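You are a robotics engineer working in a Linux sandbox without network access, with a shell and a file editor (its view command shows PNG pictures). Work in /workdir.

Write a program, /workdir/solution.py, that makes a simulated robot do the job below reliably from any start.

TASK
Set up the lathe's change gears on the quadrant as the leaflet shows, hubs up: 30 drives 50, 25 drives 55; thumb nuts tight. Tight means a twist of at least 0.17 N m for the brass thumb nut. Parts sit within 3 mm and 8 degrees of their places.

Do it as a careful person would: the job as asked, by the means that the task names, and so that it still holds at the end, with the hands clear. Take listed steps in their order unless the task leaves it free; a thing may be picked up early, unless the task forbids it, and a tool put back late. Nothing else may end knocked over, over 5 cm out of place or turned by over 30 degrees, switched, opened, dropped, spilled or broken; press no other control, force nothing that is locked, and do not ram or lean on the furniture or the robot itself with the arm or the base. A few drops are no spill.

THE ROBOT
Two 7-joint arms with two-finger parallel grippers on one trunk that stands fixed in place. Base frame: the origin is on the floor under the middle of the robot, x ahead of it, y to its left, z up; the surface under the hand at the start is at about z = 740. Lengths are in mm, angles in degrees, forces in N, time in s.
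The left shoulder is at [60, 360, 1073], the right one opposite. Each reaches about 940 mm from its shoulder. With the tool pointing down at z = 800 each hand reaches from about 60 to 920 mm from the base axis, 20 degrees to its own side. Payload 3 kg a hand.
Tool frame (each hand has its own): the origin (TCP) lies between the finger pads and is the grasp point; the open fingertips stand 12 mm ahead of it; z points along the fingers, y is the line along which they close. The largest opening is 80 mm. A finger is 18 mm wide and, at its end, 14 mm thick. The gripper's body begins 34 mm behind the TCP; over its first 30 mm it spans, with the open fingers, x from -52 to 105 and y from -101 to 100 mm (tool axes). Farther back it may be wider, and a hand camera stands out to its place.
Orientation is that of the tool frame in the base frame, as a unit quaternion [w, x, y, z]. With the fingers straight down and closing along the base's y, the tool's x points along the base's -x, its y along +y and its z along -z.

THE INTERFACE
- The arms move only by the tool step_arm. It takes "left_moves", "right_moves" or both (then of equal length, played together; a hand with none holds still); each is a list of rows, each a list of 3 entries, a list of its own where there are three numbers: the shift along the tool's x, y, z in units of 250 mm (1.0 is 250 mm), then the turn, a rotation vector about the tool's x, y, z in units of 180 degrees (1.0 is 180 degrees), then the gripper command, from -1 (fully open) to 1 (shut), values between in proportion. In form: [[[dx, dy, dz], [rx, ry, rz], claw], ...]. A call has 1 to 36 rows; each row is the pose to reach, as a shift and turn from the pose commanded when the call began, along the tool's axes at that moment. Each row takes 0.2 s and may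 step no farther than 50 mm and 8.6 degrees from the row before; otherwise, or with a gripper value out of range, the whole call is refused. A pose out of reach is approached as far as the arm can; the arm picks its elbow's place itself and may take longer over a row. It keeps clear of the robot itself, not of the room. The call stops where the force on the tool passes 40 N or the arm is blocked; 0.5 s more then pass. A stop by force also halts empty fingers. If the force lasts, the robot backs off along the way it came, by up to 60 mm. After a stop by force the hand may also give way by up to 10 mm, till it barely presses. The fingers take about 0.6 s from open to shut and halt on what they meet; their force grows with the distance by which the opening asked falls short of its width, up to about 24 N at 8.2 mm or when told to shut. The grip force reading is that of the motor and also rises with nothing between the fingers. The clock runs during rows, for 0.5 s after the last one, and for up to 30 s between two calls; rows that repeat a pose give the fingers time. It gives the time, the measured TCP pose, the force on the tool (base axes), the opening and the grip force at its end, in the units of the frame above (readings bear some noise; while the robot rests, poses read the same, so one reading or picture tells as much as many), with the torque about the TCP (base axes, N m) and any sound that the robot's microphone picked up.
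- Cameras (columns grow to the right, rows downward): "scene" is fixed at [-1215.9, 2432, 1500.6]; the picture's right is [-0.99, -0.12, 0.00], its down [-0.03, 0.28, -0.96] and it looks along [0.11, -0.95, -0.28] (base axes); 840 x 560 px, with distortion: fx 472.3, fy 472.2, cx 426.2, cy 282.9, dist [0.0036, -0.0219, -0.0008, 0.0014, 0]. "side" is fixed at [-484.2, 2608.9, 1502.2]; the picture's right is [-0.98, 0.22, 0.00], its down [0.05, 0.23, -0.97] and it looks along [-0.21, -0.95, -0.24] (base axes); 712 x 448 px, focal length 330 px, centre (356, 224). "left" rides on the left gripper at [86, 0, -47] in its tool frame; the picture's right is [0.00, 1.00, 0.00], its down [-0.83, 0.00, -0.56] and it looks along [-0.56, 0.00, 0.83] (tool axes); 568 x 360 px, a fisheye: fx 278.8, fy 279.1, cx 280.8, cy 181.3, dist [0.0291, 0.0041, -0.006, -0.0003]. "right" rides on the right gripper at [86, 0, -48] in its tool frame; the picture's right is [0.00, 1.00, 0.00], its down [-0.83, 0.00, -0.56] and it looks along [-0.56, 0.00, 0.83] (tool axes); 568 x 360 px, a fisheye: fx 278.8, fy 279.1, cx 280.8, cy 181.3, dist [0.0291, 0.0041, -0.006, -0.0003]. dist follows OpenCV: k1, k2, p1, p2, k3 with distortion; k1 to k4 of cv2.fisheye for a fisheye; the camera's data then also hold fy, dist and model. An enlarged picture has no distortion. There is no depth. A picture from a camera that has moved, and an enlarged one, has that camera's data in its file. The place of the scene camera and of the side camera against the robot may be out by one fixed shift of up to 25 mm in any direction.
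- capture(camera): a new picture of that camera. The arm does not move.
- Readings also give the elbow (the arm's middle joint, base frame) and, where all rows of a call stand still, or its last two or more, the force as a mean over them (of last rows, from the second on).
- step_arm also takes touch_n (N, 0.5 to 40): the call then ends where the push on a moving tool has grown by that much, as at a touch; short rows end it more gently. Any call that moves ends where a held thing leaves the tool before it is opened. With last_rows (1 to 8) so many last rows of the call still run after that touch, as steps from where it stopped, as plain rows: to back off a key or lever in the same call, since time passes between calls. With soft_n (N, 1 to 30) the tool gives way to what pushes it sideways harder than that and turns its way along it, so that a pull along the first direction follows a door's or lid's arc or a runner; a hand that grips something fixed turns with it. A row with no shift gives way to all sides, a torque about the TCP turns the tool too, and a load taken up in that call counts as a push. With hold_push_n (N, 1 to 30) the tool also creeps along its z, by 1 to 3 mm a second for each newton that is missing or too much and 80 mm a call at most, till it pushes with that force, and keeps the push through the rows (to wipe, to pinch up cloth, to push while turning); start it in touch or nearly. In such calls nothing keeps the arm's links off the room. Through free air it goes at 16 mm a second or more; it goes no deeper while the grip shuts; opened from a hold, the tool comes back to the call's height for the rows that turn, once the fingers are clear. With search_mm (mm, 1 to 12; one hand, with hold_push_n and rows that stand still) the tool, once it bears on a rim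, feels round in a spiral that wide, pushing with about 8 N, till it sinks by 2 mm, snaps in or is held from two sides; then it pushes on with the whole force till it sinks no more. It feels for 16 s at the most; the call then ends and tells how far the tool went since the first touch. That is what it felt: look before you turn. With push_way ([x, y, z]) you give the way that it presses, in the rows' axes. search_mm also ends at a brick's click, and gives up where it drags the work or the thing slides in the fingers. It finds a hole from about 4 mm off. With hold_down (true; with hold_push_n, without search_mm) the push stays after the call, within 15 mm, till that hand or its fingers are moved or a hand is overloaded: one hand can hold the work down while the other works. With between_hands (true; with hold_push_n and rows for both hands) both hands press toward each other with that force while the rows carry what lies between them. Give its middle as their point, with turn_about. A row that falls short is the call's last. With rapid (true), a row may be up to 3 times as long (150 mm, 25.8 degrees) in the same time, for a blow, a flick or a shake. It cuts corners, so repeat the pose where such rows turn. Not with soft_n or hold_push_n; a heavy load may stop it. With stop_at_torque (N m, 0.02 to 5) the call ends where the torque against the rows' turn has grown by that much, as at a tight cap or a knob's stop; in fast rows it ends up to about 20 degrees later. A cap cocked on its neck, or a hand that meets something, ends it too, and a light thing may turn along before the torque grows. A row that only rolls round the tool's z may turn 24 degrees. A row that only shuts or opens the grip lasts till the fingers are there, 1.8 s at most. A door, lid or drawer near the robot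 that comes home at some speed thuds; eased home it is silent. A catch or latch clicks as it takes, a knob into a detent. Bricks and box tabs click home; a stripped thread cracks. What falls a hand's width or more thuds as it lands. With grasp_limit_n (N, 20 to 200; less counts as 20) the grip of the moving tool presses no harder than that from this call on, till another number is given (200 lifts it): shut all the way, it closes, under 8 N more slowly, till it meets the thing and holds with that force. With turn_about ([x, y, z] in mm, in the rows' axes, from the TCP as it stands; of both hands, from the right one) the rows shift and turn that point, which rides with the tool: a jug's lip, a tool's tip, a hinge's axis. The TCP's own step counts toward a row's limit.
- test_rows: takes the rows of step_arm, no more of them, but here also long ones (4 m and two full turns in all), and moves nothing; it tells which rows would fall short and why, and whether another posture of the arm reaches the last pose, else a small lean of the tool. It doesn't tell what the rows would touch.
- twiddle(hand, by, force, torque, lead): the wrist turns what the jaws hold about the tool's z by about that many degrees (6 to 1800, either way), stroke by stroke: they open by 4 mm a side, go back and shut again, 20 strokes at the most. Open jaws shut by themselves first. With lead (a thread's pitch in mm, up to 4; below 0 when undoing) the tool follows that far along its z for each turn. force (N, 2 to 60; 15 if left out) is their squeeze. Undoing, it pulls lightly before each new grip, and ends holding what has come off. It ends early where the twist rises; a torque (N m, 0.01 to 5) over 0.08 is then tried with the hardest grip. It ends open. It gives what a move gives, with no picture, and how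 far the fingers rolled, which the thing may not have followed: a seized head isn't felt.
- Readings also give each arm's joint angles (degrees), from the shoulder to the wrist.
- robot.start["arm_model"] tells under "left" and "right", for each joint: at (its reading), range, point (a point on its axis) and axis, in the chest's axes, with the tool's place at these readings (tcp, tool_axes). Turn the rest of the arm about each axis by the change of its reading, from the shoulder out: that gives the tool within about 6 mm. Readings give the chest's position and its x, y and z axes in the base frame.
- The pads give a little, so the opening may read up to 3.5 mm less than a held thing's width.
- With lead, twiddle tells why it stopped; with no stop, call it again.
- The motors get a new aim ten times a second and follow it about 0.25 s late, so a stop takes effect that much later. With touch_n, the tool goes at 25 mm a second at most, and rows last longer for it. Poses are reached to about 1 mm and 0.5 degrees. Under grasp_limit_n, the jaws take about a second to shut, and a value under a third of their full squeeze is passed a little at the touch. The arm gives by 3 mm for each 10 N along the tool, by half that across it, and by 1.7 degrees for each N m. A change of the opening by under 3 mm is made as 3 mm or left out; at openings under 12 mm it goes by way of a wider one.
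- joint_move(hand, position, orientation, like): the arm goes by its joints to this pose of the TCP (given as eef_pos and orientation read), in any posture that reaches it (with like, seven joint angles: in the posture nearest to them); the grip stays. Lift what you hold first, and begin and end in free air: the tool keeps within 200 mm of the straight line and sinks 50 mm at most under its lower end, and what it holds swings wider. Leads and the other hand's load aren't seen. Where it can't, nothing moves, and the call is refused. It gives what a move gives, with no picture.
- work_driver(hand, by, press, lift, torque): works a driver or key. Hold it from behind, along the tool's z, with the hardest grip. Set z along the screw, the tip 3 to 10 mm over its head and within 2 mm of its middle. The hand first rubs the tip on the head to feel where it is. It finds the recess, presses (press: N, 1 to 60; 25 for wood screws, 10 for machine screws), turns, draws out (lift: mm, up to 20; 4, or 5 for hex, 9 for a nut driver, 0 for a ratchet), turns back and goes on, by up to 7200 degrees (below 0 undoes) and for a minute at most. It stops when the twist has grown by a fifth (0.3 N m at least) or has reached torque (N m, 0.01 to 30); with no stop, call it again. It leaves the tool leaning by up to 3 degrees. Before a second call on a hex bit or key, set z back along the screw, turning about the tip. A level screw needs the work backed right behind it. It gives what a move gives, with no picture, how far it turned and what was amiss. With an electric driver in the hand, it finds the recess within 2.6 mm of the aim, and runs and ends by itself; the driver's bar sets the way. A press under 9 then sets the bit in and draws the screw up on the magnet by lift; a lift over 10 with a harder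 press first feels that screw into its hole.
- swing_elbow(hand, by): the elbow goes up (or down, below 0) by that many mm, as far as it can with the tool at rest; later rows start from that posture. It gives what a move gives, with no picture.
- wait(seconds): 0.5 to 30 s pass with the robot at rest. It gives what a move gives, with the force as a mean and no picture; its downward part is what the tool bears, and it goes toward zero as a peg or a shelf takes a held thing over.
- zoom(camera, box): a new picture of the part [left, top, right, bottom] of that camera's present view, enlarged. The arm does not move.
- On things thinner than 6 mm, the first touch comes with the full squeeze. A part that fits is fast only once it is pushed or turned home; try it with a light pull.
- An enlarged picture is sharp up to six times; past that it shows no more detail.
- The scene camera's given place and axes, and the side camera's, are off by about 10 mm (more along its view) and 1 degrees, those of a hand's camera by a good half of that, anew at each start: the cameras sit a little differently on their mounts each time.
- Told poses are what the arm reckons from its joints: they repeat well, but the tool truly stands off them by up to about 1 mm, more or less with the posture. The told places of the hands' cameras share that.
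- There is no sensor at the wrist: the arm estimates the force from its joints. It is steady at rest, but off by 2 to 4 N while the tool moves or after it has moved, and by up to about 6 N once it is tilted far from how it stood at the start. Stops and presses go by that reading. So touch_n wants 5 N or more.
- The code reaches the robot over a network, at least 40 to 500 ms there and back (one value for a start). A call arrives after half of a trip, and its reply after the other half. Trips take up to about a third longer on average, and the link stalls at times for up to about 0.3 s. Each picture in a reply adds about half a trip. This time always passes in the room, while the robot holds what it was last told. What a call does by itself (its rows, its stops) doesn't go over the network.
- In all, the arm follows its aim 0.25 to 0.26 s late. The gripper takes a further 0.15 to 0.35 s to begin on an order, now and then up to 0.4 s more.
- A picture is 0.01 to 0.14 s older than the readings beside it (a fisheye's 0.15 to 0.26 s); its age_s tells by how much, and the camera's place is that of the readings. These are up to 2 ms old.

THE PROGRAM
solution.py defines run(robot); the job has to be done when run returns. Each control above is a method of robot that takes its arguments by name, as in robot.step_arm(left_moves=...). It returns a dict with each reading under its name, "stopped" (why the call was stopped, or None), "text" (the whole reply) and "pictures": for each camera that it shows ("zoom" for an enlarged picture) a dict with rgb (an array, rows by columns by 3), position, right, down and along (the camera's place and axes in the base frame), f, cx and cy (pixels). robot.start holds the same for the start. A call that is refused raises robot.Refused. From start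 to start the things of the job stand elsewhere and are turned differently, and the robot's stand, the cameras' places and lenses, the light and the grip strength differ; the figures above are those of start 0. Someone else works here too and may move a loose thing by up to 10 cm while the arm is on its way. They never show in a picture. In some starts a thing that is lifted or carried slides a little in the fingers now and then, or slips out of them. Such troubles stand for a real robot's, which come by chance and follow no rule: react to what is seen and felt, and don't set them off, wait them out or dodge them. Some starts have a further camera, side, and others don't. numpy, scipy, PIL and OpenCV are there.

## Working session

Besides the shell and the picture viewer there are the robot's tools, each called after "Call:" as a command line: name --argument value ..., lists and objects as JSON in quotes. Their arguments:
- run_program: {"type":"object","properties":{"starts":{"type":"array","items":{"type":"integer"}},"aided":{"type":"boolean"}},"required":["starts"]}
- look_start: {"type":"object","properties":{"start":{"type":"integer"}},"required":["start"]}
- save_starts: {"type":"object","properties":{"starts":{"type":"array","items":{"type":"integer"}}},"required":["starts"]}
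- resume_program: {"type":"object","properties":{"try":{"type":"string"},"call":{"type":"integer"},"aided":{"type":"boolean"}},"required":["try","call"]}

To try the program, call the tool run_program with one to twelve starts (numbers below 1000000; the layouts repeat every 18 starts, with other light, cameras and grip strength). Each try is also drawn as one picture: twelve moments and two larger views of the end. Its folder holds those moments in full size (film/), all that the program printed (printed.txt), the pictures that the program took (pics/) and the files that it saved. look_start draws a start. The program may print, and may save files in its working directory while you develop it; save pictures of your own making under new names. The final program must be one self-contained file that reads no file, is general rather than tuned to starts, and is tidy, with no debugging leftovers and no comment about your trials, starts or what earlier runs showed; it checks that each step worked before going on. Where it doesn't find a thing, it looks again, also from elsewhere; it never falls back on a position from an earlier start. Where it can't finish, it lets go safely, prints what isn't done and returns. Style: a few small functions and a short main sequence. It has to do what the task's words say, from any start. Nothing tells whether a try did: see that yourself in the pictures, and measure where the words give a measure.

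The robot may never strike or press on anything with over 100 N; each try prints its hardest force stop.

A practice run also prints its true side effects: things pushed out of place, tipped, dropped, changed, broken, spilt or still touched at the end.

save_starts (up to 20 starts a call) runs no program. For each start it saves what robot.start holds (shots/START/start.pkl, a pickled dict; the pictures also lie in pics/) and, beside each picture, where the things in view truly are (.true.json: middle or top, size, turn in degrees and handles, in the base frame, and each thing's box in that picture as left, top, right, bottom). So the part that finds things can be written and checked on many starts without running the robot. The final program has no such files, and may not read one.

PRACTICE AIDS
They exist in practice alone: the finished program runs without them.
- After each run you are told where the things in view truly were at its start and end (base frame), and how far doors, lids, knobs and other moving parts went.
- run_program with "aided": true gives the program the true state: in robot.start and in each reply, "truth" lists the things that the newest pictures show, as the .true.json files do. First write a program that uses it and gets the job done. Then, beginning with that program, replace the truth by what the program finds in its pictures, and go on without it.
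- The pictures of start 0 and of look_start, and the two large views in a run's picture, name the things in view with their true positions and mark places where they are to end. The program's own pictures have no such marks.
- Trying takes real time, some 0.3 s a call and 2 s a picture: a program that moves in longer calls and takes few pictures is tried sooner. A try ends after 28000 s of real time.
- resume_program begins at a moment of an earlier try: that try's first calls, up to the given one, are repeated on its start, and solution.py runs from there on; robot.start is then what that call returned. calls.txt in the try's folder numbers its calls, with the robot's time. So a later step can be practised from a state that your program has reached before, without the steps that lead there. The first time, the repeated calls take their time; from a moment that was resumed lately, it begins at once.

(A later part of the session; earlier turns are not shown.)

```bash
cd /workdir && cat src/e_job.py
```

```text
# ---------------------------------------------------------------- taking and putting down

def sight_part(hand, part):
    """The part as the camera now sees it, near where it was."""
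    if part.axis[2] < -0.5:
        return sight_part(hand, part.turned()).turned()
    reach = 22 if part.fallen else 10
    picture = hand.zoom(part.origin, part.kind.outer + reach + 2)
    seen, match = find_part(picture, leanings(picture, part.origin, part.kind), reach)
    seen = count_teeth(picture, seen)
    if not seen or seen.kind != part.kind or match < SURE:
        raise Lost(f"the {part.kind.name} is no longer where it lay", part.origin)
    return seen


def straddle(hand, part, yaw, pitch):
    """Brings the open fingers down beside the part's wall."""
    axes = attitude(yaw, pitch)
    position = grasp_point(part, axes)
    hand.opening = 2 * part.kind.radius + JAW_ROOM
    hand.travel(position + axes[:, 2] * max(CRUISE_Z - position[2], 30) / axes[2, 2], yaw, pitch, 3)
    for goal in (position - 24 * axes[:, 2], position):
        if hand.feel_to(goal, axes) > 2.5 and hand.feel_to(goal, axes) > max(2.5, part.kind.grip / 2):
            raise Lost(f"the fingers met something beside the {part.kind.name}", part.origin)


def pick(bench, parts, stud):
    """Takes the handiest of these parts, with the hand that suits it best, and gives that hand."""
    kind = parts[0].kind
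    options = [(plan_pick(bench, hand, part, stud) or (-np.linalg.norm(part.origin - hand.shoulder), 0, 0), hand, part)
               for part in parts for hand in bench.hands]
    (_, yaw, pitch), hand, part = max(options, key=lambda option: option[0])
    bench.make_way_for(hand)
    hand.opening = 2 * kind.radius + JAW_ROOM
    hand.view(part.origin, 165, yaw, pitch, 33 - pitch)
    bench.forget(part)
    part = sight_part(hand, part)
    bench.note(part)
    plan = plan_pick(bench, hand, part, stud)
    if not plan:
        raise Setback(f"the {hand.name} hand does not get at the {kind.name}")
    straddle(hand, part, *plan[1:])
    bench.forget(part)
    hand.held = hand.adopt(part)
    hand.set_jaws(0.0)
    if abs(hand.width + PAD_GIVE - 2 * kind.radius) > 2.5:
        let_go(hand)
        raise Lost(f"the fingers did not close on the {kind.name}'s wall", part.origin)
    hand.rise()
    return hand


def check_hold(hand):
    """Sees how the part now sits between the fingers."""
    kind = hand.held.kind
    held = hand.carry(hand.held)
    picture = hand.zoom(held.origin, kind.outer + 7)
    sight = unit(held.origin - picture.origin)
    guesses = [replace(held, origin=held.origin + depth * sight, axes=turn(lean * hand.axes[:, 1]) @ held.axes)
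               for depth in (0, -4, 4) for lean in (0, -5, 5, -10, 10, -15, 15)]
    seen, _ = find_part(picture, guesses, 8)
    if not seen:
        raise Setback(f"the {kind.name} is not to be seen in the hand")
    hand.held = hand.adopt(read_teeth(picture, seen)[0] if kind.teeth else seen)


def bring_over(hand, foot, height, yaw, pitch):
    """Holds the part with its foot that high over the given place."""
    hand.move(foot + height * UP - attitude(yaw, pitch) @ hand.held.foot, yaw, pitch)


def let_go(hand):
    kind, hand.held = hand.held.kind, None
    hand.set_jaws(2 * kind.radius + JAW_ROOM)
    hand.rise()


def set_aside(bench, hand):
    """Puts the held part on the mat: upright if it can be tipped that far, else on its side, else on its top."""
    spot, need = bench.free_spot(), upright_pitch(hand.held)
    settled = need - (0 if need < 95 else 90 if need < 158 else 180)
    pitch = np.clip(settled, *PITCHES)
    yaw = plan_place(bench, hand, spot, pitch) or 0
    position = stance(hand.held, spot, attitude(yaw, pitch))
    hand.move(np.r_[position[:2], CRUISE_Z], yaw, 0)
    hand.move(position + 15 * UP, yaw, pitch)
    hand.feel_to(position - UP, attitude(yaw, pitch), speed=10, touch=7)
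    part = Body(spot, attitude(yaw, settled)).carry(hand.held)
    bench.note(replace(part, origin=part.origin + spot - part.underside()))
    let_go(hand)


# ---------------------------------------------------------------- the work at the studs

def mesh_turn(bench, hand, stud, axes, miss):
    """The least turn that brings the held gear's teeth over the gaps of its mate, or that part of a pitch beside."""
    if hand.held.kind not in MESHES_WITH:
        return 0.0
    mate_kind, mate_stud = MESHES_WITH[hand.held.kind]
    mate = hand.quadrant.carry(next(part for part in bench.stacks[mate_stud] if part.kind == mate_kind))
    line = heading(hand.quadrant.stud(stud) - hand.quadrant.stud(mate_stud))
    teeth = hand.held.kind.teeth
    mate_phase = (heading(mate.axes[:, 0]) - line) * mate_kind.teeth / 360
    own_phase = (heading(axes @ hand.held.axes[:, 0]) - line - 180) * teeth / 360
    return ((miss - mate_phase - own_phase) % 1 - 0.5) * 360 / teeth


def sight_quadrant(hand):
    """The quadrant as the camera sees it from here, which takes out this posture's error."""
    picture = hand.zoom(hand.quadrant.place([-25, 0, 10]), 90)
    seen, share = fit(picture, hand.quadrant, (1, 1, 0.5, 0.01, 0.01, 0.2), (2, 1.2, 0.7, 0.5))
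    return seen if share > 0.4 else hand.quadrant


def lower_onto(bench, hand, stud, yaw):
    """Lowers the held part over the stud down to its seat; a nut, to the start of the thread."""
    kind = hand.held.kind
    for miss in (0, 1 / 3, -1 / 3):
        bring_over(hand, hand.quadrant.stud(stud), 20, yaw, 0)
        quadrant = sight_quadrant(hand)
        check_hold(hand)
        pitch = upright_pitch(hand.held)
        meshed = yaw + mesh_turn(bench, hand, stud, attitude(yaw, pitch), miss)
        axes = attitude(meshed, pitch)
        bring_over(hand, quadrant.stud(stud), 4, meshed, pitch)
        above = hand.origin
        seat = quadrant.stud(stud, STUD_Z - 6 if kind == NUT else bench.seat(stud)) - axes @ hand.held.foot
        if any(hand.feel_to(seat, axes, speed=8 if kind == NUT else 20) < 3.5 for _ in range(2)):
            return
        hand.move(above)
    raise Setback(f"the {kind.name} does not go down the {stud} stud")


def put_on(bench, parts, stud):
    """Takes one of these parts to the stud, if it can be held upright there; a nut is left between the jaws."""
    kind = parts[0].kind
    hand = pick(bench, parts, stud)
    if upright_pitch(hand.held) > 45:
        raise Setback(f"the {kind.name} has to be turned up")
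    check_hold(hand)
    pitch = upright_pitch(hand.held)
    yaw = plan_place(bench, hand, hand.quadrant.stud(stud, bench.seat(stud)), pitch)
    if yaw is None or abs(pitch) > (3 if kind == NUT else 15):
        raise Setback(f"the {kind.name} needs a better hold")
    lower_onto(bench, hand, stud, yaw)
    if kind != NUT:
        let_go(hand)


def wring(hand, stud):
    """Turns the shut jaws slowly till they slip on the nut's knurl, which twists it as hard as they can."""
    hand.move(hand.quadrant.stud(stud, STUD_Z + TIP - NUT.grip + 1), 45, 0)
    hand.set_jaws(0.0)
    for _ in range(6):
        hand.play([(hand.origin, hand.axes @ turn([0, 0, angle])) for angle in np.linspace(0, 13, 36)])
    hand.set_jaws(2 * NUT.radius + JAW_ROOM)


def tighten(hand, stud):
    """Runs the nut between the jaws down its thread, and turns it till it is felt to be tight."""
    hand.held, hand.opening = None, 2 * NUT.radius + JAW_ROOM
    for _ in range(3):
        if not any(hand.twist(1100, SNUG, lead=NUT_LEAD) for _ in range(4)):
            raise NoBite(f"the {NUT.name} does not bite on the {stud} stud")
        if hand.twist(60, HARD):
            return
        wring(hand, stud)
        if any(hand.twist(by, TIGHT) for by in (40, 50, 60)):
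            return
    print(f"Not sure: the fingers slip on the {stud} stud's nut before its full twist is felt.")


def inspect(bench, kind, stud):
    """The part of that kind that is seen on the stud, on top of its stack or caught above it; or None."""
    hand = bench.busy
    expected = hand.quadrant.stud(stud, bench.seat(stud) + kind.height)
    guesses = [Part(expected + rise * UP, np.eye(3), kind) for rise in range(0, 14, 2)]
    for yaw in (0, 40 * hand.side):
        hand.view(expected, 165, yaw, 0, 35)
        picture = hand.zoom(expected + 4 * UP, kind.outer + 14)
        part = count_teeth(picture, fit_part(picture, guesses, (0.3, 0.3, 2, 0.5, 0.5, 1))[0])
        if part and part.kind == kind:
            return part
    return None


def is_home(bench, part, stud):
    return bool(part) and abs(bench.busy.quadrant.local(part.foot)[2] - bench.seat(stud) - 0.5) < 2.5


def attempt(bench, kind, stud, on_stud):
    """One try at a step of the leaflet, going on from the part that is on the stud already, if there is one."""
    if not on_stud:
        put_on(bench, bench.seek(kind), stud)
    elif on_stud.fallen or kind != NUT and not is_home(bench, on_stud, stud):
        put_on(bench, [on_stud], stud)
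    elif kind == NUT:
        straddle(bench.busy, on_stud, 0, 0)
    if kind == NUT:
        tighten(bench.busy, stud)
    part = inspect(bench, kind, stud)
    if not is_home(bench, part, stud):
        raise Lost(f"the {kind.name} is not home on the {stud} stud", bench.quadrant.stud(stud))
    bench.stacks[stud].append(bench.busy.quadrant.adopt(part))


def free_hand(bench):
    bench.busy.rise()
    if bench.busy.held:
        set_aside(bench, bench.busy)


def review_mate(bench, kind, stud):
    """Sees anew how the teeth stand on the gear that is on top on that stud."""
    before = bench.stacks[stud].pop()
    seen = inspect(bench, kind, stud)
    bench.stacks[stud].append(bench.busy.quadrant.adopt(seen) if is_home(bench, seen, stud) else before)


def recover(bench, kind, stud, trouble):
    """Frees the hand, looks round for a part that has gone astray, and gives the part that is on the stud, if any.

    A nut that is down but does not bite is to go on the other way up.
    """
    print(f"Trying again: {trouble}.")
    bench.mishaps.append((bench.busy, bench.busy.origin, bench.busy.yaw))
    free_hand(bench)
    if isinstance(trouble, Lost):
        bench.scan(bench.busy, trouble.place, kind)
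    if len(bench.mishaps) % 5 == 0:
        bench.survey(kind)
    if kind in MESHES_WITH:
        review_mate(bench, *MESHES_WITH[kind])
    part = inspect(bench, kind, stud)
    return part.turned() if isinstance(trouble, NoBite) and is_home(bench, part, stud) else part


def mount(bench, kind, stud):
    """Does one step of the leaflet, trying again where something goes wrong."""
    troubles, bench.mishaps = [], []
    while len(troubles) < 16 and sum(isinstance(trouble, Missing) for trouble in troubles) < 2:
        try:
            return attempt(bench, kind, stud, recover(bench, kind, stud, troubles[-1]) if troubles else None)
        except Setback as trouble:
            troubles.append(trouble)
    raise troubles[-1]


# ---------------------------------------------------------------- the job

def prepare(bench):
    """Finds the quadrant, sets each hand's camera right by it, and looks for the parts."""
    left, right = bench.hands
    right.move(np.array([680.0, -200.0, 900.0]), 0, 0)
    bench.make_way_for(left)
    calibrate(left, locate_quadrant(left))
    bench.make_way_for(right)
    calibrate(right, replace(left.quadrant, bare=True))
    bench.survey()


def run(robot):
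    bench, to_do = Bench(robot), list(STEPS)
    try:
        prepare(bench)
        while to_do:
            mount(bench, *to_do[0])
            del to_do[0]
    except (Setback, robot.Refused) as trouble:
        print(f"Stopped: {trouble}. Not done:", ", ".join(f"{kind.name} on the {stud} stud" for kind, stud in to_do))
        with suppress(Setback, robot.Refused):
            free_hand(bench)
    with suppress(Setback, robot.Refused):
        bench.make_way_for(None)
```

```bash
cd /workdir && cmp core.py solution.py && md5sum solution.py && grep -nE "open\(|imwrite|pickle|truth|\.save\(|import (os|sys|json)" solution.py; rm -rf src_052 && cp -r src src_052 && cp solution.py solution_052.py.bak
```

```text
bb71b06f62cf6f7857ce3638adc563c6  solution.py
```

Call:
run_program --starts '[50,51,53,54,55,56,57,58,59,60]'

```text
start 50: the program ran to its end; ended at 1257 s after 332 calls; force stops 0; side effects: none; picture: runs/052_start50/film.png
truly, at the start (base frame, mm): twenty five tooth gear middle [671.0, -94.0, 757.0], turned -57.0 degrees; thirty tooth gear middle [603.0, 357.0, 757.0], turned -130.0 degrees; fifty tooth gear middle [728.0, 327.0, 757.0], turned -166.0 degrees; fifty five tooth gear middle [753.0, -221.0, 757.0], turned 144.0 degrees; bronze spacer middle [747.0, 181.0, 757.0], turned -94.0 degrees; bronze spacer middle [772.0, 135.0, 757.0], turned 21.0 degrees; black stud washer middle [585.0, 260.0, 759.0], turned -90.0 degrees; black stud washer middle [585.0, 200.0, 759.0], turned -90.0 degrees; black stud washer middle [585.0, 140.0, 759.0], turned -90.0 degrees; brass thumb nut middle [578.0, 13.0, 755.0], turned 14.0 degrees; brass thumb nut middle [595.0, -133.0, 755.0], turned 171.0 degrees; brass thumb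 nut middle [526.0, -35.0, 751.0], turned -102.0 degrees; gear quadrant middle [690.0, 55.0, 790.0], turned -90.0 degrees; gear kit board middle [670.0, 55.0, 751.0], turned -90.0 degrees; forty tooth gear middle [645.0, -195.0, 757.0], turned -90.0 degrees; yellow duster middle [678.0, 525.0, 766.0], its own corners [[654.0, 479.0, 741.0], [568.0, 539.0, 744.0], [713.0, 518.0, 810.0], [729.0, 438.0, 747.0]], 19% lying open
truly, at the end (base frame, mm): twenty five tooth gear middle [704.0, 55.0, 806.0], turned -82.0 degrees; thirty tooth gear middle [683.0, 101.0, 789.0], turned -132.0 degrees; fifty tooth gear middle [704.0, 55.0, 789.0], turned 143.0 degrees; fifty five tooth gear middle [683.0, 9.0, 806.0], turned 145.0 degrees; bronze spacer middle [683.0, 101.0, 806.0], turned -22.0 degrees; bronze spacer middle [683.0, 9.0, 789.0], turned 37.0 degrees; black stud washer middle [682.0, 9.0, 817.0], turned -83.0 degrees; black stud washer middle [704.0, 55.0, 817.0], turned -79.0 degrees; black stud washer middle [684.0, 101.0, 817.0], turned -144.0 degrees; brass thumb nut middle [683.0, 101.0, 825.0], turned 38.0 degrees; brass thumb nut middle [704.0, 55.0, 825.0], turned 141.0 degrees; brass thumb nut middle [683.0, 10.0, 825.0], turned -111.0 degrees; forty tooth gear middle [645.0, -195.0, 757.0], turned -90.0 degrees; yellow duster middle [678.0, 525.0, 766.0], its own corners [[654.0, 479.0, 741.0], [568.0, 539.0, 744.0], [713.0, 518.0, 810.0], [729.0, 438.0, 747.0]], 19% lying open; gear leaflet middle [930.0, -35.0, 873.0], turned -90.0 degrees; gear quadrant middle [690.0, 55.0, 790.0], turned -91.0 degrees
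Trying again: the thumb nut is not between the fingers.

start 51: the program ran to its end; ended at 1289 s after 335 calls; force stops 0; side effects: none; picture: runs/052_start51/film.png
truly, at the start (base frame, mm): twenty five tooth gear middle [633.0, -128.0, 757.0], turned -157.0 degrees; thirty tooth gear middle [614.0, 344.0, 757.0], turned 102.0 degrees; fifty tooth gear middle [756.0, 353.0, 757.0], turned -37.0 degrees; fifty five tooth gear middle [758.0, -217.0, 757.0], turned -16.0 degrees; bronze spacer middle [722.0, -107.0, 757.0], turned 11.0 degrees; bronze spacer middle [543.0, 174.0, 757.0], turned -32.0 degrees; black stud washer middle [585.0, 260.0, 759.0], turned -90.0 degrees; black stud washer middle [585.0, 200.0, 759.0], turned -90.0 degrees; black stud washer middle [585.0, 140.0, 759.0], turned -90.0 degrees; brass thumb nut middle [547.0, -19.0, 755.0], turned -113.0 degrees; brass thumb nut middle [509.0, -71.0, 746.0], turned -41.0 degrees; brass thumb nut middle [550.0, 40.0, 755.0], turned 99.0 degrees; gear quadrant middle [690.0, 55.0, 790.0], turned -90.0 degrees; gear kit board middle [670.0, 55.0, 751.0], turned -90.0 degrees; yellow duster middle [678.0, 525.0, 766.0], its own corners [[654.0, 479.0, 741.0], [568.0, 539.0, 744.0], [713.0, 518.0, 810.0], [729.0, 438.0, 747.0]], 19% lying open; forty tooth gear middle [645.0, -195.0, 757.0], turned -90.0 degrees
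truly, at the end (base frame, mm): twenty five tooth gear middle [704.0, 54.0, 806.0], turned -117.0 degrees; thirty tooth gear middle [684.0, 100.0, 789.0], turned 104.0 degrees; fifty tooth gear middle [704.0, 54.0, 789.0], turned -91.0 degrees; fifty five tooth gear middle [683.0, 9.0, 806.0], turned -23.0 degrees; bronze spacer middle [684.0, 100.0, 806.0], turned -14.0 degrees; bronze spacer middle [683.0, 9.0, 789.0], turned -80.0 degrees; black stud washer middle [682.0, 9.0, 817.0], turned -79.0 degrees; black stud washer middle [705.0, 54.0, 817.0], turned -80.0 degrees; black stud washer middle [683.0, 100.0, 817.0], turned -135.0 degrees; brass thumb nut middle [683.0, 9.0, 825.0], turned -70.0 degrees; brass thumb nut middle [704.0, 55.0, 825.0], turned -65.0 degrees; brass thumb nut middle [683.0, 100.0, 825.0], turned 57.0 degrees; forty tooth gear middle [645.0, -195.0, 757.0], turned -90.0 degrees; yellow duster middle [678.0, 525.0, 766.0], its own corners [[654.0, 479.0, 741.0], [568.0, 539.0, 744.0], [713.0, 518.0, 810.0], [729.0, 438.0, 747.0]], 19% lying open; polishing board middle [830.0, -195.0, 524.0], turned -90.0 degrees; gear leaflet middle [932.0, 27.0, 873.0], turned -91.0 degrees
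Trying again: the 30 tooth gear is not between the fingers.
Trying again: the thumb nut is not between the fingers.

start 53: the program ran to its end; ended at 1270 s after 308 calls; force stops 0; side effects: none; picture: runs/052_start53/film.png
truly, at the start (base frame, mm): twenty five tooth gear middle [781.0, 1.0, 757.0], turned 156.0 degrees; thirty tooth gear middle [782.0, 248.0, 757.0], turned 155.0 degrees; fifty tooth gear middle [766.0, 345.0, 757.0], turned -77.0 degrees; fifty five tooth gear middle [740.0, -195.0, 757.0], turned -90.0 degrees; bronze spacer middle [625.0, 336.0, 757.0], turned 43.0 degrees; bronze spacer middle [627.0, 226.0, 757.0], turned -170.0 degrees; black stud washer middle [585.0, 260.0, 759.0], turned -90.0 degrees; black stud washer middle [585.0, 200.0, 759.0], turned -90.0 degrees; black stud washer middle [585.0, 140.0, 759.0], turned -90.0 degrees; brass thumb nut middle [591.0, 71.0, 755.0], turned -23.0 degrees; brass thumb nut middle [583.0, 9.0, 755.0], turned 29.0 degrees; brass thumb nut middle [525.0, -146.0, 751.0], turned -177.0 degrees; gear quadrant middle [690.0, 55.0, 790.0], turned -90.0 degrees; gear kit board middle [670.0, 55.0, 751.0], turned -90.0 degrees; forty tooth gear middle [645.0, -195.0, 757.0], turned -90.0 degrees; yellow duster middle [678.0, 525.0, 766.0], its own corners [[654.0, 479.0, 741.0], [568.0, 539.0, 744.0], [713.0, 518.0, 810.0], [729.0, 438.0, 747.0]], 19% lying open
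truly, at the end (base frame, mm): twenty five tooth gear middle [704.0, 55.0, 806.0], turned 133.0 degrees; thirty tooth gear middle [683.0, 100.0, 789.0], turned 163.0 degrees; fifty tooth gear middle [704.0, 55.0, 789.0], turned -126.0 degrees; fifty five tooth gear middle [683.0, 9.0, 806.0], turned -92.0 degrees; bronze spacer middle [683.0, 100.0, 806.0], turned 47.0 degrees; bronze spacer middle [683.0, 9.0, 789.0], turned -159.0 degrees; black stud washer middle [683.0, 9.0, 817.0], turned -78.0 degrees; black stud washer middle [704.0, 55.0, 817.0], turned -79.0 degrees; black stud washer middle [684.0, 101.0, 817.0], turned -139.0 degrees; brass thumb nut middle [683.0, 101.0, 825.0], turned 0.0 degrees; brass thumb nut middle [704.0, 55.0, 825.0], turned -12.0 degrees; brass thumb nut middle [683.0, 9.0, 825.0], turned 179.0 degrees; forty tooth gear middle [645.0, -195.0, 757.0], turned -90.0 degrees; yellow duster middle [678.0, 525.0, 766.0], its own corners [[654.0, 479.0, 741.0], [568.0, 539.0, 744.0], [713.0, 518.0, 810.0], [729.0, 438.0, 747.0]], 19% lying open; gear quadrant middle [690.0, 55.0, 790.0], turned -90.0 degrees; gear kit board middle [670.0, 55.0, 751.0], turned -90.0 degrees

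start 54: the program ran to its end; ended at 1280 s after 328 calls; force stops 0; side effects: none; picture: runs/052_start54/film.png
truly, at the start (base frame, mm): twenty five tooth gear middle [733.0, -126.0, 757.0], turned -99.0 degrees; thirty tooth gear middle [792.0, 234.0, 757.0], turned -170.0 degrees; fifty tooth gear middle [828.0, 331.0, 757.0], turned 65.0 degrees; fifty five tooth gear middle [790.0, -195.0, 757.0], turned -90.0 degrees; bronze spacer middle [620.0, 348.0, 757.0], turned 19.0 degrees; bronze spacer middle [821.0, 137.0, 757.0], turned -170.0 degrees; black stud washer middle [635.0, 260.0, 759.0], turned -90.0 degrees; black stud washer middle [635.0, 200.0, 759.0], turned -90.0 degrees; black stud washer middle [635.0, 140.0, 759.0], turned -90.0 degrees; brass thumb nut middle [549.0, -104.0, 746.0], turned 71.0 degrees; brass thumb nut middle [592.0, -213.0, 755.0], turned 150.0 degrees; brass thumb nut middle [657.0, -138.0, 755.0], turned -105.0 degrees; gear quadrant middle [740.0, 55.0, 790.0], turned -90.0 degrees; gear kit board middle [720.0, 55.0, 751.0], turned -90.0 degrees; forty tooth gear middle [695.0, -195.0, 757.0], turned -90.0 degrees; yellow duster middle [728.0, 525.0, 766.0], its own corners [[703.0, 480.0, 741.0], [618.0, 539.0, 744.0], [763.0, 518.0, 810.0], [779.0, 438.0, 747.0]], 19% lying open
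truly, at the end (base frame, mm): twenty five tooth gear middle [754.0, 55.0, 806.0], turned -87.0 degrees; thirty tooth gear middle [733.0, 101.0, 789.0], turned -163.0 degrees; fifty tooth gear middle [754.0, 55.0, 789.0], turned 18.0 degrees; fifty five tooth gear middle [732.0, 9.0, 806.0], turned -96.0 degrees; bronze spacer middle [732.0, 10.0, 789.0], turned 17.0 degrees; bronze spacer middle [733.0, 101.0, 806.0], turned -159.0 degrees; black stud washer middle [731.0, 10.0, 817.0], turned -85.0 degrees; black stud washer middle [734.0, 100.0, 817.0], turned -82.0 degrees; black stud washer middle [754.0, 55.0, 817.0], turned -78.0 degrees; brass thumb nut middle [754.0, 55.0, 825.0], turned 96.0 degrees; brass thumb nut middle [732.0, 10.0, 825.0], turned 123.0 degrees; brass thumb nut middle [733.0, 101.0, 825.0], turned -76.0 degrees; forty tooth gear middle [695.0, -195.0, 757.0], turned -90.0 degrees; oak polishing caddy middle [880.0, -251.0, 545.0], turned -90.0 degrees; yellow duster middle [728.0, 525.0, 766.0], its own corners [[703.0, 480.0, 741.0], [618.0, 539.0, 744.0], [763.0, 518.0, 810.0], [779.0, 438.0, 747.0]], 19% lying open; polishing board middle [880.0, -195.0, 524.0], turned -90.0 degrees
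Trying again: the 25 tooth gear needs a better hold.

start 55: the program ran to its end; ended at 1314 s after 323 calls; force stops 0; side effects: none; picture: runs/052_start55/film.png
truly, at the start (base frame, mm): twenty five tooth gear middle [641.0, -118.0, 757.0], turned 103.0 degrees; thirty tooth gear middle [724.0, 206.0, 757.0], turned 178.0 degrees; fifty tooth gear middle [565.0, 337.0, 757.0], turned 132.0 degrees; fifty five tooth gear middle [778.0, -246.0, 757.0], turned 39.0 degrees; bronze spacer middle [777.0, 119.0, 757.0], turned -100.0 degrees; bronze spacer middle [764.0, 295.0, 757.0], turned 165.0 degrees; black stud washer middle [585.0, 260.0, 759.0], turned -90.0 degrees; black stud washer middle [585.0, 200.0, 759.0], turned -90.0 degrees; black stud washer middle [585.0, 140.0, 759.0], turned -90.0 degrees; brass thumb nut middle [499.0, 14.0, 746.0], turned 17.0 degrees; brass thumb nut middle [500.0, -46.0, 746.0], turned 113.0 degrees; brass thumb nut middle [599.0, 67.0, 755.0], turned 32.0 degrees; forty tooth gear middle [645.0, -195.0, 757.0], turned -90.0 degrees; gear quadrant middle [690.0, 55.0, 790.0], turned -90.0 degrees; gear kit board middle [670.0, 55.0, 751.0], turned -90.0 degrees
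truly, at the end (base frame, mm): twenty five tooth gear middle [704.0, 55.0, 806.0], turned 143.0 degrees; thirty tooth gear middle [683.0, 100.0, 789.0], turned 177.0 degrees; fifty tooth gear middle [704.0, 55.0, 789.0], turned 80.0 degrees; fifty five tooth gear middle [682.0, 10.0, 806.0], turned 41.0 degrees; bronze spacer middle [683.0, 100.0, 806.0], turned -80.0 degrees; black stud washer middle [681.0, 9.0, 817.0], turned -105.0 degrees; black stud washer middle [704.0, 55.0, 817.0], turned -81.0 degrees; black stud washer middle [683.0, 101.0, 817.0], turned -141.0 degrees; brass thumb nut middle [704.0, 55.0, 825.0], turned 39.0 degrees; brass thumb nut middle [683.0, 100.0, 825.0], turned 66.0 degrees; brass thumb nut middle [682.0, 9.0, 825.0], turned 49.0 degrees; forty tooth gear middle [645.0, -195.0, 757.0], turned -90.0 degrees; yellow duster middle [678.0, 525.0, 766.0], its own corners [[654.0, 479.0, 741.0], [568.0, 539.0, 744.0], [713.0, 518.0, 810.0], [729.0, 438.0, 747.0]], 19% lying open; gear quadrant middle [690.0, 55.0, 790.0], turned -91.0 degrees; gear leaflet middle [931.0, 39.0, 873.0], turned -91.0 degrees; gear kit board middle [670.0, 55.0, 751.0], turned -90.0 degrees
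Trying again: the washer is not between the fingers.

start 56: the program ran to its end; ended at 1259 s after 325 calls; force stops 0; side effects: none; picture: runs/052_start56/film.png
truly, at the start (base frame, mm): twenty five tooth gear middle [690.0, -78.0, 757.0], turned -102.0 degrees; thirty tooth gear middle [684.0, 328.0, 757.0], turned -154.0 degrees; fifty tooth gear middle [767.0, 363.0, 757.0], turned -89.0 degrees; fifty five tooth gear middle [790.0, -195.0, 757.0], turned -90.0 degrees; bronze spacer middle [784.0, 261.0, 757.0], turned 13.0 degrees; bronze spacer middle [672.0, 267.0, 757.0], turned 175.0 degrees; black stud washer middle [635.0, 260.0, 759.0], turned -90.0 degrees; black stud washer middle [635.0, 200.0, 759.0], turned -90.0 degrees; black stud washer middle [635.0, 140.0, 759.0], turned -90.0 degrees; brass thumb nut middle [619.0, -153.0, 755.0], turned 178.0 degrees; brass thumb nut middle [506.0, -22.0, 746.0], turned -146.0 degrees; brass thumb nut middle [552.0, 116.0, 746.0], turned 122.0 degrees; forty tooth gear middle [695.0, -195.0, 757.0], turned -90.0 degrees; gear quadrant middle [740.0, 55.0, 790.0], turned -90.0 degrees; gear kit board middle [720.0, 55.0, 751.0], turned -90.0 degrees; yellow duster middle [728.0, 525.0, 766.0], its own corners [[703.0, 480.0, 741.0], [618.0, 539.0, 744.0], [763.0, 518.0, 810.0], [779.0, 438.0, 747.0]], 19% lying open
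truly, at the end (base frame, mm): twenty five tooth gear middle [754.0, 55.0, 806.0], turned -39.0 degrees; thirty tooth gear middle [733.0, 101.0, 789.0], turned -151.0 degrees; fifty tooth gear middle [754.0, 55.0, 789.0], turned -140.0 degrees; fifty five tooth gear middle [732.0, 10.0, 806.0], turned -98.0 degrees; bronze spacer middle [732.0, 10.0, 789.0], turned 21.0 degrees; bronze spacer middle [733.0, 101.0, 806.0], turned -178.0 degrees; black stud washer middle [732.0, 10.0, 817.0], turned -88.0 degrees; black stud washer middle [733.0, 100.0, 817.0], turned -80.0 degrees; black stud washer middle [754.0, 55.0, 817.0], turned -76.0 degrees; brass thumb nut middle [732.0, 10.0, 825.0], turned 152.0 degrees; brass thumb nut middle [733.0, 101.0, 825.0], turned -112.0 degrees; brass thumb nut middle [754.0, 55.0, 825.0], turned 143.0 degrees; forty tooth gear middle [695.0, -195.0, 757.0], turned -90.0 degrees; yellow duster middle [728.0, 525.0, 766.0], its own corners [[703.0, 480.0, 741.0], [618.0, 539.0, 744.0], [763.0, 518.0, 810.0], [779.0, 438.0, 747.0]], 19% lying open; gear quadrant middle [740.0, 55.0, 790.0], turned -91.0 degrees; gear kit board middle [720.0, 55.0, 751.0], turned -90.0 degrees
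Trying again: the 55 tooth gear is not between the fingers.

start 57: the program ran to its end; ended at 1321 s after 331 calls; force stops 0; side effects: none; picture: runs/052_start57/film.png
truly, at the start (base frame, mm): twenty five tooth gear middle [776.0, -124.0, 757.0], turned -70.0 degrees; thirty tooth gear middle [529.0, 204.0, 756.0], turned -91.0 degrees; fifty tooth gear middle [734.0, 274.0, 757.0], turned 143.0 degrees; fifty five tooth gear middle [740.0, -195.0, 757.0], turned -90.0 degrees; bronze spacer middle [689.0, 198.0, 757.0], turned -36.0 degrees; bronze spacer middle [629.0, 345.0, 757.0], turned -117.0 degrees; black stud washer middle [585.0, 260.0, 759.0], turned -90.0 degrees; black stud washer middle [585.0, 200.0, 759.0], turned -90.0 degrees; black stud washer middle [585.0, 140.0, 759.0], turned -90.0 degrees; brass thumb nut middle [470.0, 45.0, 746.0], turned -22.0 degrees; brass thumb nut middle [557.0, -131.0, 755.0], turned 19.0 degrees; brass thumb nut middle [525.0, 110.0, 751.0], turned -50.0 degrees; forty tooth gear middle [645.0, -195.0, 757.0], turned -90.0 degrees; gear quadrant middle [690.0, 55.0, 790.0], turned -90.0 degrees; gear kit board middle [670.0, 55.0, 751.0], turned -90.0 degrees; yellow duster middle [678.0, 525.0, 766.0], its own corners [[653.0, 480.0, 741.0], [568.0, 539.0, 744.0], [713.0, 518.0, 810.0], [729.0, 438.0, 747.0]], 19% lying open
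truly, at the end (base frame, mm): twenty five tooth gear middle [704.0, 55.0, 806.0], turned -89.0 degrees; thirty tooth gear middle [683.0, 101.0, 789.0], turned -77.0 degrees; fifty tooth gear middle [704.0, 55.0, 789.0], turned 97.0 degrees; fifty five tooth gear middle [682.0, 10.0, 806.0], turned -96.0 degrees; bronze spacer middle [683.0, 101.0, 806.0], turned -4.0 degrees; bronze spacer middle [683.0, 10.0, 789.0], turned -117.0 degrees; black stud washer middle [682.0, 10.0, 817.0], turned -82.0 degrees; black stud washer middle [704.0, 55.0, 817.0], turned -78.0 degrees; black stud washer middle [683.0, 101.0, 817.0], turned -139.0 degrees; brass thumb nut middle [704.0, 55.0, 825.0], turned -76.0 degrees; brass thumb nut middle [683.0, 101.0, 825.0], turned 57.0 degrees; brass thumb nut middle [682.0, 10.0, 825.0], turned -49.0 degrees; forty tooth gear middle [645.0, -195.0, 757.0], turned -90.0 degrees; yellow duster middle [678.0, 525.0, 766.0], its own corners [[653.0, 480.0, 741.0], [568.0, 539.0, 744.0], [713.0, 518.0, 810.0], [729.0, 438.0, 747.0]], 19% lying open; gear quadrant middle [690.0, 55.0, 790.0], turned -90.0 degrees; gear kit board middle [670.0, 55.0, 751.0], turned -90.0 degrees
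Trying again: the 30 tooth gear is not between the fingers.

start 58: the program ran to its end; ended at 1242 s after 299 calls; force stops 0; side effects: none; picture: runs/052_start58/film.png
truly, at the start (base frame, mm): twenty five tooth gear middle [678.0, -185.0, 757.0], turned 112.0 degrees; thirty tooth gear middle [568.0, 239.0, 757.0], turned -167.0 degrees; fifty tooth gear middle [740.0, 205.0, 757.0], turned -90.0 degrees; fifty five tooth gear middle [740.0, -318.0, 757.0], turned 139.0 degrees; bronze spacer middle [543.0, 104.0, 757.0], turned 10.0 degrees; bronze spacer middle [785.0, 33.0, 757.0], turned 84.0 degrees; black stud washer middle [585.0, 160.0, 759.0], turned -90.0 degrees; black stud washer middle [585.0, 100.0, 759.0], turned -90.0 degrees; black stud washer middle [585.0, 40.0, 759.0], turned -90.0 degrees; brass thumb nut middle [426.0, -166.0, 746.0], turned -113.0 degrees; brass thumb nut middle [565.0, -140.0, 755.0], turned 61.0 degrees; brass thumb nut middle [537.0, -223.0, 755.0], turned -160.0 degrees; gear kit board middle [670.0, -45.0, 751.0], turned -90.0 degrees; gear quadrant middle [690.0, -45.0, 790.0], turned -90.0 degrees; forty tooth gear middle [645.0, -295.0, 757.0], turned -90.0 degrees
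truly, at the end (base frame, mm): twenty five tooth gear middle [704.0, -45.0, 806.0], turned 67.0 degrees; thirty tooth gear middle [684.0, 0.0, 789.0], turned -155.0 degrees; fifty tooth gear middle [704.0, -45.0, 789.0], turned -130.0 degrees; fifty five tooth gear middle [682.0, -90.0, 806.0], turned 148.0 degrees; bronze spacer middle [683.0, -90.0, 789.0], turned 39.0 degrees; bronze spacer middle [684.0, 0.0, 806.0], turned 104.0 degrees; black stud washer middle [704.0, -45.0, 817.0], turned -135.0 degrees; black stud washer middle [682.0, -90.0, 817.0], turned -133.0 degrees; black stud washer middle [683.0, 0.0, 817.0], turned -65.0 degrees; brass thumb nut middle [683.0, 1.0, 825.0], turned -151.0 degrees; brass thumb nut middle [683.0, -90.0, 825.0], turned 30.0 degrees; brass thumb nut middle [704.0, -45.0, 825.0], turned -177.0 degrees; forty tooth gear middle [645.0, -295.0, 757.0], turned -90.0 degrees; gear quadrant middle [690.0, -45.0, 790.0], turned -91.0 degrees; yellow duster middle [678.0, 425.0, 766.0], its own corners [[654.0, 379.0, 741.0], [568.0, 439.0, 744.0], [713.0, 418.0, 810.0], [729.0, 338.0, 747.0]], 19% lying open; gear kit board middle [670.0, -45.0, 751.0], turned -90.0 degrees

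start 59: the program ran to its end; ended at 1286 s after 328 calls; force stops 0; side effects: none; picture: runs/052_start59/film.png
truly, at the start (base frame, mm): twenty five tooth gear middle [718.0, -132.0, 757.0], turned -61.0 degrees; thirty tooth gear middle [667.0, 355.0, 757.0], turned 151.0 degrees; fifty tooth gear middle [823.0, 330.0, 757.0], turned -155.0 degrees; fifty five tooth gear middle [808.0, -235.0, 757.0], turned 115.0 degrees; bronze spacer middle [825.0, 160.0, 757.0], turned 137.0 degrees; bronze spacer middle [823.0, 109.0, 757.0], turned 173.0 degrees; black stud washer middle [635.0, 260.0, 759.0], turned -90.0 degrees; black stud washer middle [635.0, 200.0, 759.0], turned -90.0 degrees; black stud washer middle [635.0, 140.0, 759.0], turned -90.0 degrees; brass thumb nut middle [596.0, 97.0, 755.0], turned 170.0 degrees; brass thumb nut middle [571.0, -112.0, 746.0], turned 108.0 degrees; brass thumb nut middle [545.0, 22.0, 746.0], turned 65.0 degrees; gear kit board middle [720.0, 55.0, 751.0], turned -90.0 degrees; gear quadrant middle [740.0, 55.0, 790.0], turned -90.0 degrees; yellow duster middle [728.0, 525.0, 766.0], its own corners [[703.0, 480.0, 741.0], [618.0, 539.0, 744.0], [763.0, 518.0, 810.0], [779.0, 438.0, 747.0]], 19% lying open; forty tooth gear middle [695.0, -195.0, 757.0], turned -90.0 degrees
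truly, at the end (base frame, mm): twenty five tooth gear middle [754.0, 55.0, 806.0], turned -16.0 degrees; thirty tooth gear middle [733.0, 100.0, 789.0], turned 147.0 degrees; fifty tooth gear middle [754.0, 55.0, 789.0], turned 156.0 degrees; fifty five tooth gear middle [732.0, 9.0, 806.0], turned 114.0 degrees; bronze spacer middle [732.0, 9.0, 789.0], turned 144.0 degrees; bronze spacer middle [733.0, 101.0, 806.0], turned -166.0 degrees; black stud washer middle [732.0, 9.0, 817.0], turned -87.0 degrees; black stud washer middle [733.0, 101.0, 817.0], turned -81.0 degrees; black stud washer middle [753.0, 55.0, 817.0], turned -77.0 degrees; brass thumb nut middle [754.0, 55.0, 825.0], turned -171.0 degrees; brass thumb nut middle [732.0, 10.0, 825.0], turned 99.0 degrees; brass thumb nut middle [733.0, 101.0, 825.0], turned 92.0 degrees; forty tooth gear middle [695.0, -195.0, 757.0], turned -90.0 degrees; yellow duster middle [728.0, 525.0, 766.0], its own corners [[703.0, 480.0, 741.0], [618.0, 539.0, 744.0], [763.0, 518.0, 810.0], [779.0, 438.0, 747.0]], 19% lying open; gear quadrant middle [740.0, 55.0, 790.0], turned -91.0 degrees; gear kit board middle [720.0, 55.0, 751.0], turned -90.0 degrees
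Trying again: the 25 tooth gear needs a better hold.
Trying again: the 25 tooth gear is not between the fingers.

start 60: the program ran to its end; ended at 1256 s after 307 calls; force stops 0; side effects: none; picture: runs/052_start60/film.png
truly, at the start (base frame, mm): twenty five tooth gear middle [757.0, -82.0, 757.0], turned -175.0 degrees; thirty tooth gear middle [626.0, 328.0, 757.0], turned 92.0 degrees; fifty tooth gear middle [749.0, 347.0, 757.0], turned 72.0 degrees; fifty five tooth gear middle [732.0, -222.0, 757.0], turned -85.0 degrees; bronze spacer middle [502.0, 171.0, 748.0], turned 124.0 degrees; bronze spacer middle [679.0, 237.0, 757.0], turned -113.0 degrees; black stud washer middle [585.0, 260.0, 759.0], turned -90.0 degrees; black stud washer middle [585.0, 200.0, 759.0], turned -90.0 degrees; black stud washer middle [585.0, 140.0, 759.0], turned -90.0 degrees; brass thumb nut middle [504.0, -197.0, 746.0], turned 94.0 degrees; brass thumb nut middle [524.0, -133.0, 750.0], turned -101.0 degrees; brass thumb nut middle [563.0, 79.0, 755.0], turned 124.0 degrees; forty tooth gear middle [645.0, -195.0, 757.0], turned -90.0 degrees; gear quadrant middle [690.0, 55.0, 790.0], turned -90.0 degrees; gear kit board middle [670.0, 55.0, 751.0], turned -90.0 degrees; gear leaflet middle [920.0, 55.0, 873.0], turned -90.0 degrees
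truly, at the end (base frame, mm): twenty five tooth gear middle [704.0, 55.0, 806.0], turned 164.0 degrees; thirty tooth gear middle [683.0, 101.0, 789.0], turned 94.0 degrees; fifty tooth gear middle [704.0, 55.0, 789.0], turned 23.0 degrees; fifty five tooth gear middle [682.0, 10.0, 806.0], turned -86.0 degrees; bronze spacer middle [683.0, 101.0, 806.0], turned 147.0 degrees; bronze spacer middle [682.0, 10.0, 789.0], turned -102.0 degrees; black stud washer middle [682.0, 10.0, 817.0], turned -81.0 degrees; black stud washer middle [704.0, 55.0, 817.0], turned -79.0 degrees; black stud washer middle [683.0, 101.0, 817.0], turned -139.0 degrees; brass thumb nut middle [683.0, 101.0, 825.0], turned 66.0 degrees; brass thumb nut middle [682.0, 10.0, 825.0], turned -110.0 degrees; brass thumb nut middle [704.0, 55.0, 825.0], turned 149.0 degrees; forty tooth gear middle [645.0, -195.0, 757.0], turned -90.0 degrees; yellow duster middle [678.0, 525.0, 766.0], its own corners [[654.0, 479.0, 741.0], [568.0, 539.0, 744.0], [713.0, 518.0, 810.0], [729.0, 438.0, 747.0]], 19% lying open; gear quadrant middle [690.0, 55.0, 790.0], turned -91.0 degrees; gear kit board middle [670.0, 55.0, 751.0], turned -90.0 degrees
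```

```bash
cd /workdir && ls runs/052_start55 runs/052_start55/film && for s in 50 51 53 54 55 56 57 58 59 60; do echo "== $s"; cat runs/052_start$s/printed.txt | cut -c1-160 | grep -v '^truly' | head -8; grep -c twiddle runs/052_start$s/calls.txt; done; grep -n twiddle runs/052_start55/calls.txt | cut -c1-260; tail -30 runs/052_start55/calls.txt | cut -c1-200
```

```text
runs/052_start55:
calls.txt
film
film.png
pics
printed.txt
solution.py

runs/052_start55/film:
00_0s.png
01_40s.png
02_69s.png
03_105s.png
04_155s.png
05_222s.png
06_279s.png
07_389s.png
08_656s.png
09_967s.png
10_1112s.png
11_1314s.png
== 50
Trying again: the thumb nut is not between the fingers.
15
== 51
Trying again: the 30 tooth gear is not between the fingers.
Trying again: the thumb nut is not between the fingers.
13
== 53
15
== 54
Trying again: the 25 tooth gear needs a better hold.
15
== 55
Trying again: the washer is not between the fingers.
15
== 56
Trying again: the 55 tooth gear is not between the fingers.
15
== 57
Trying again: the 30 tooth gear is not between the fingers.
16
== 58
14
== 59
Trying again: the 25 tooth gear needs a better hold.
Trying again: the 25 tooth gear is not between the fingers.
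15
== 60
15
243:243 550.0 s twiddle
244:244 619.9 s twiddle
245:245 656.1 s twiddle
246:246 672.9 s twiddle
256:256 740.2 s twiddle
274:274 845.5 s twiddle
275:275 914.2 s twiddle
276:276 938.7 s twiddle
277:277 947.0 s twiddle
288:288 1020.9 s twiddle
305:305 1112.4 s twiddle
306:306 1183.8 s twiddle
307:307 1221.1 s twiddle
308:308 1229.5 s twiddle
319:319 1304.5 s twiddle
294 1030.4 s step_arm
295 1035.3 s step_arm
296 1037.7 s step_arm
297 1039.6 s step_arm
298 1042.2 s step_arm
299 1042.4 s zoom
300 1045.5 s step_arm
301 1045.8 s zoom
302 1046.2 s zoom
303 1048.1 s step_arm
304 1050.4 s step_arm
305 1112.4 s twiddle
306 1183.8 s twiddle
307 1221.1 s twiddle
308 1229.5 s twiddle
309 1235.0 s step_arm
310 1240.4 s step_arm
311 1242.3 s step_arm
312 1250.2 s step_arm
313 1258.2 s step_arm
314 1266.1 s step_arm
315 1274.1 s step_arm
316 1282.0 s step_arm
317 1290.0 s step_arm
318 1291.9 s step_arm
319 1304.5 s twiddle
320 1306.1 s step_arm
321 1308.6 s step_arm
322 1308.8 s zoom
323 1313.5 s step_arm
```

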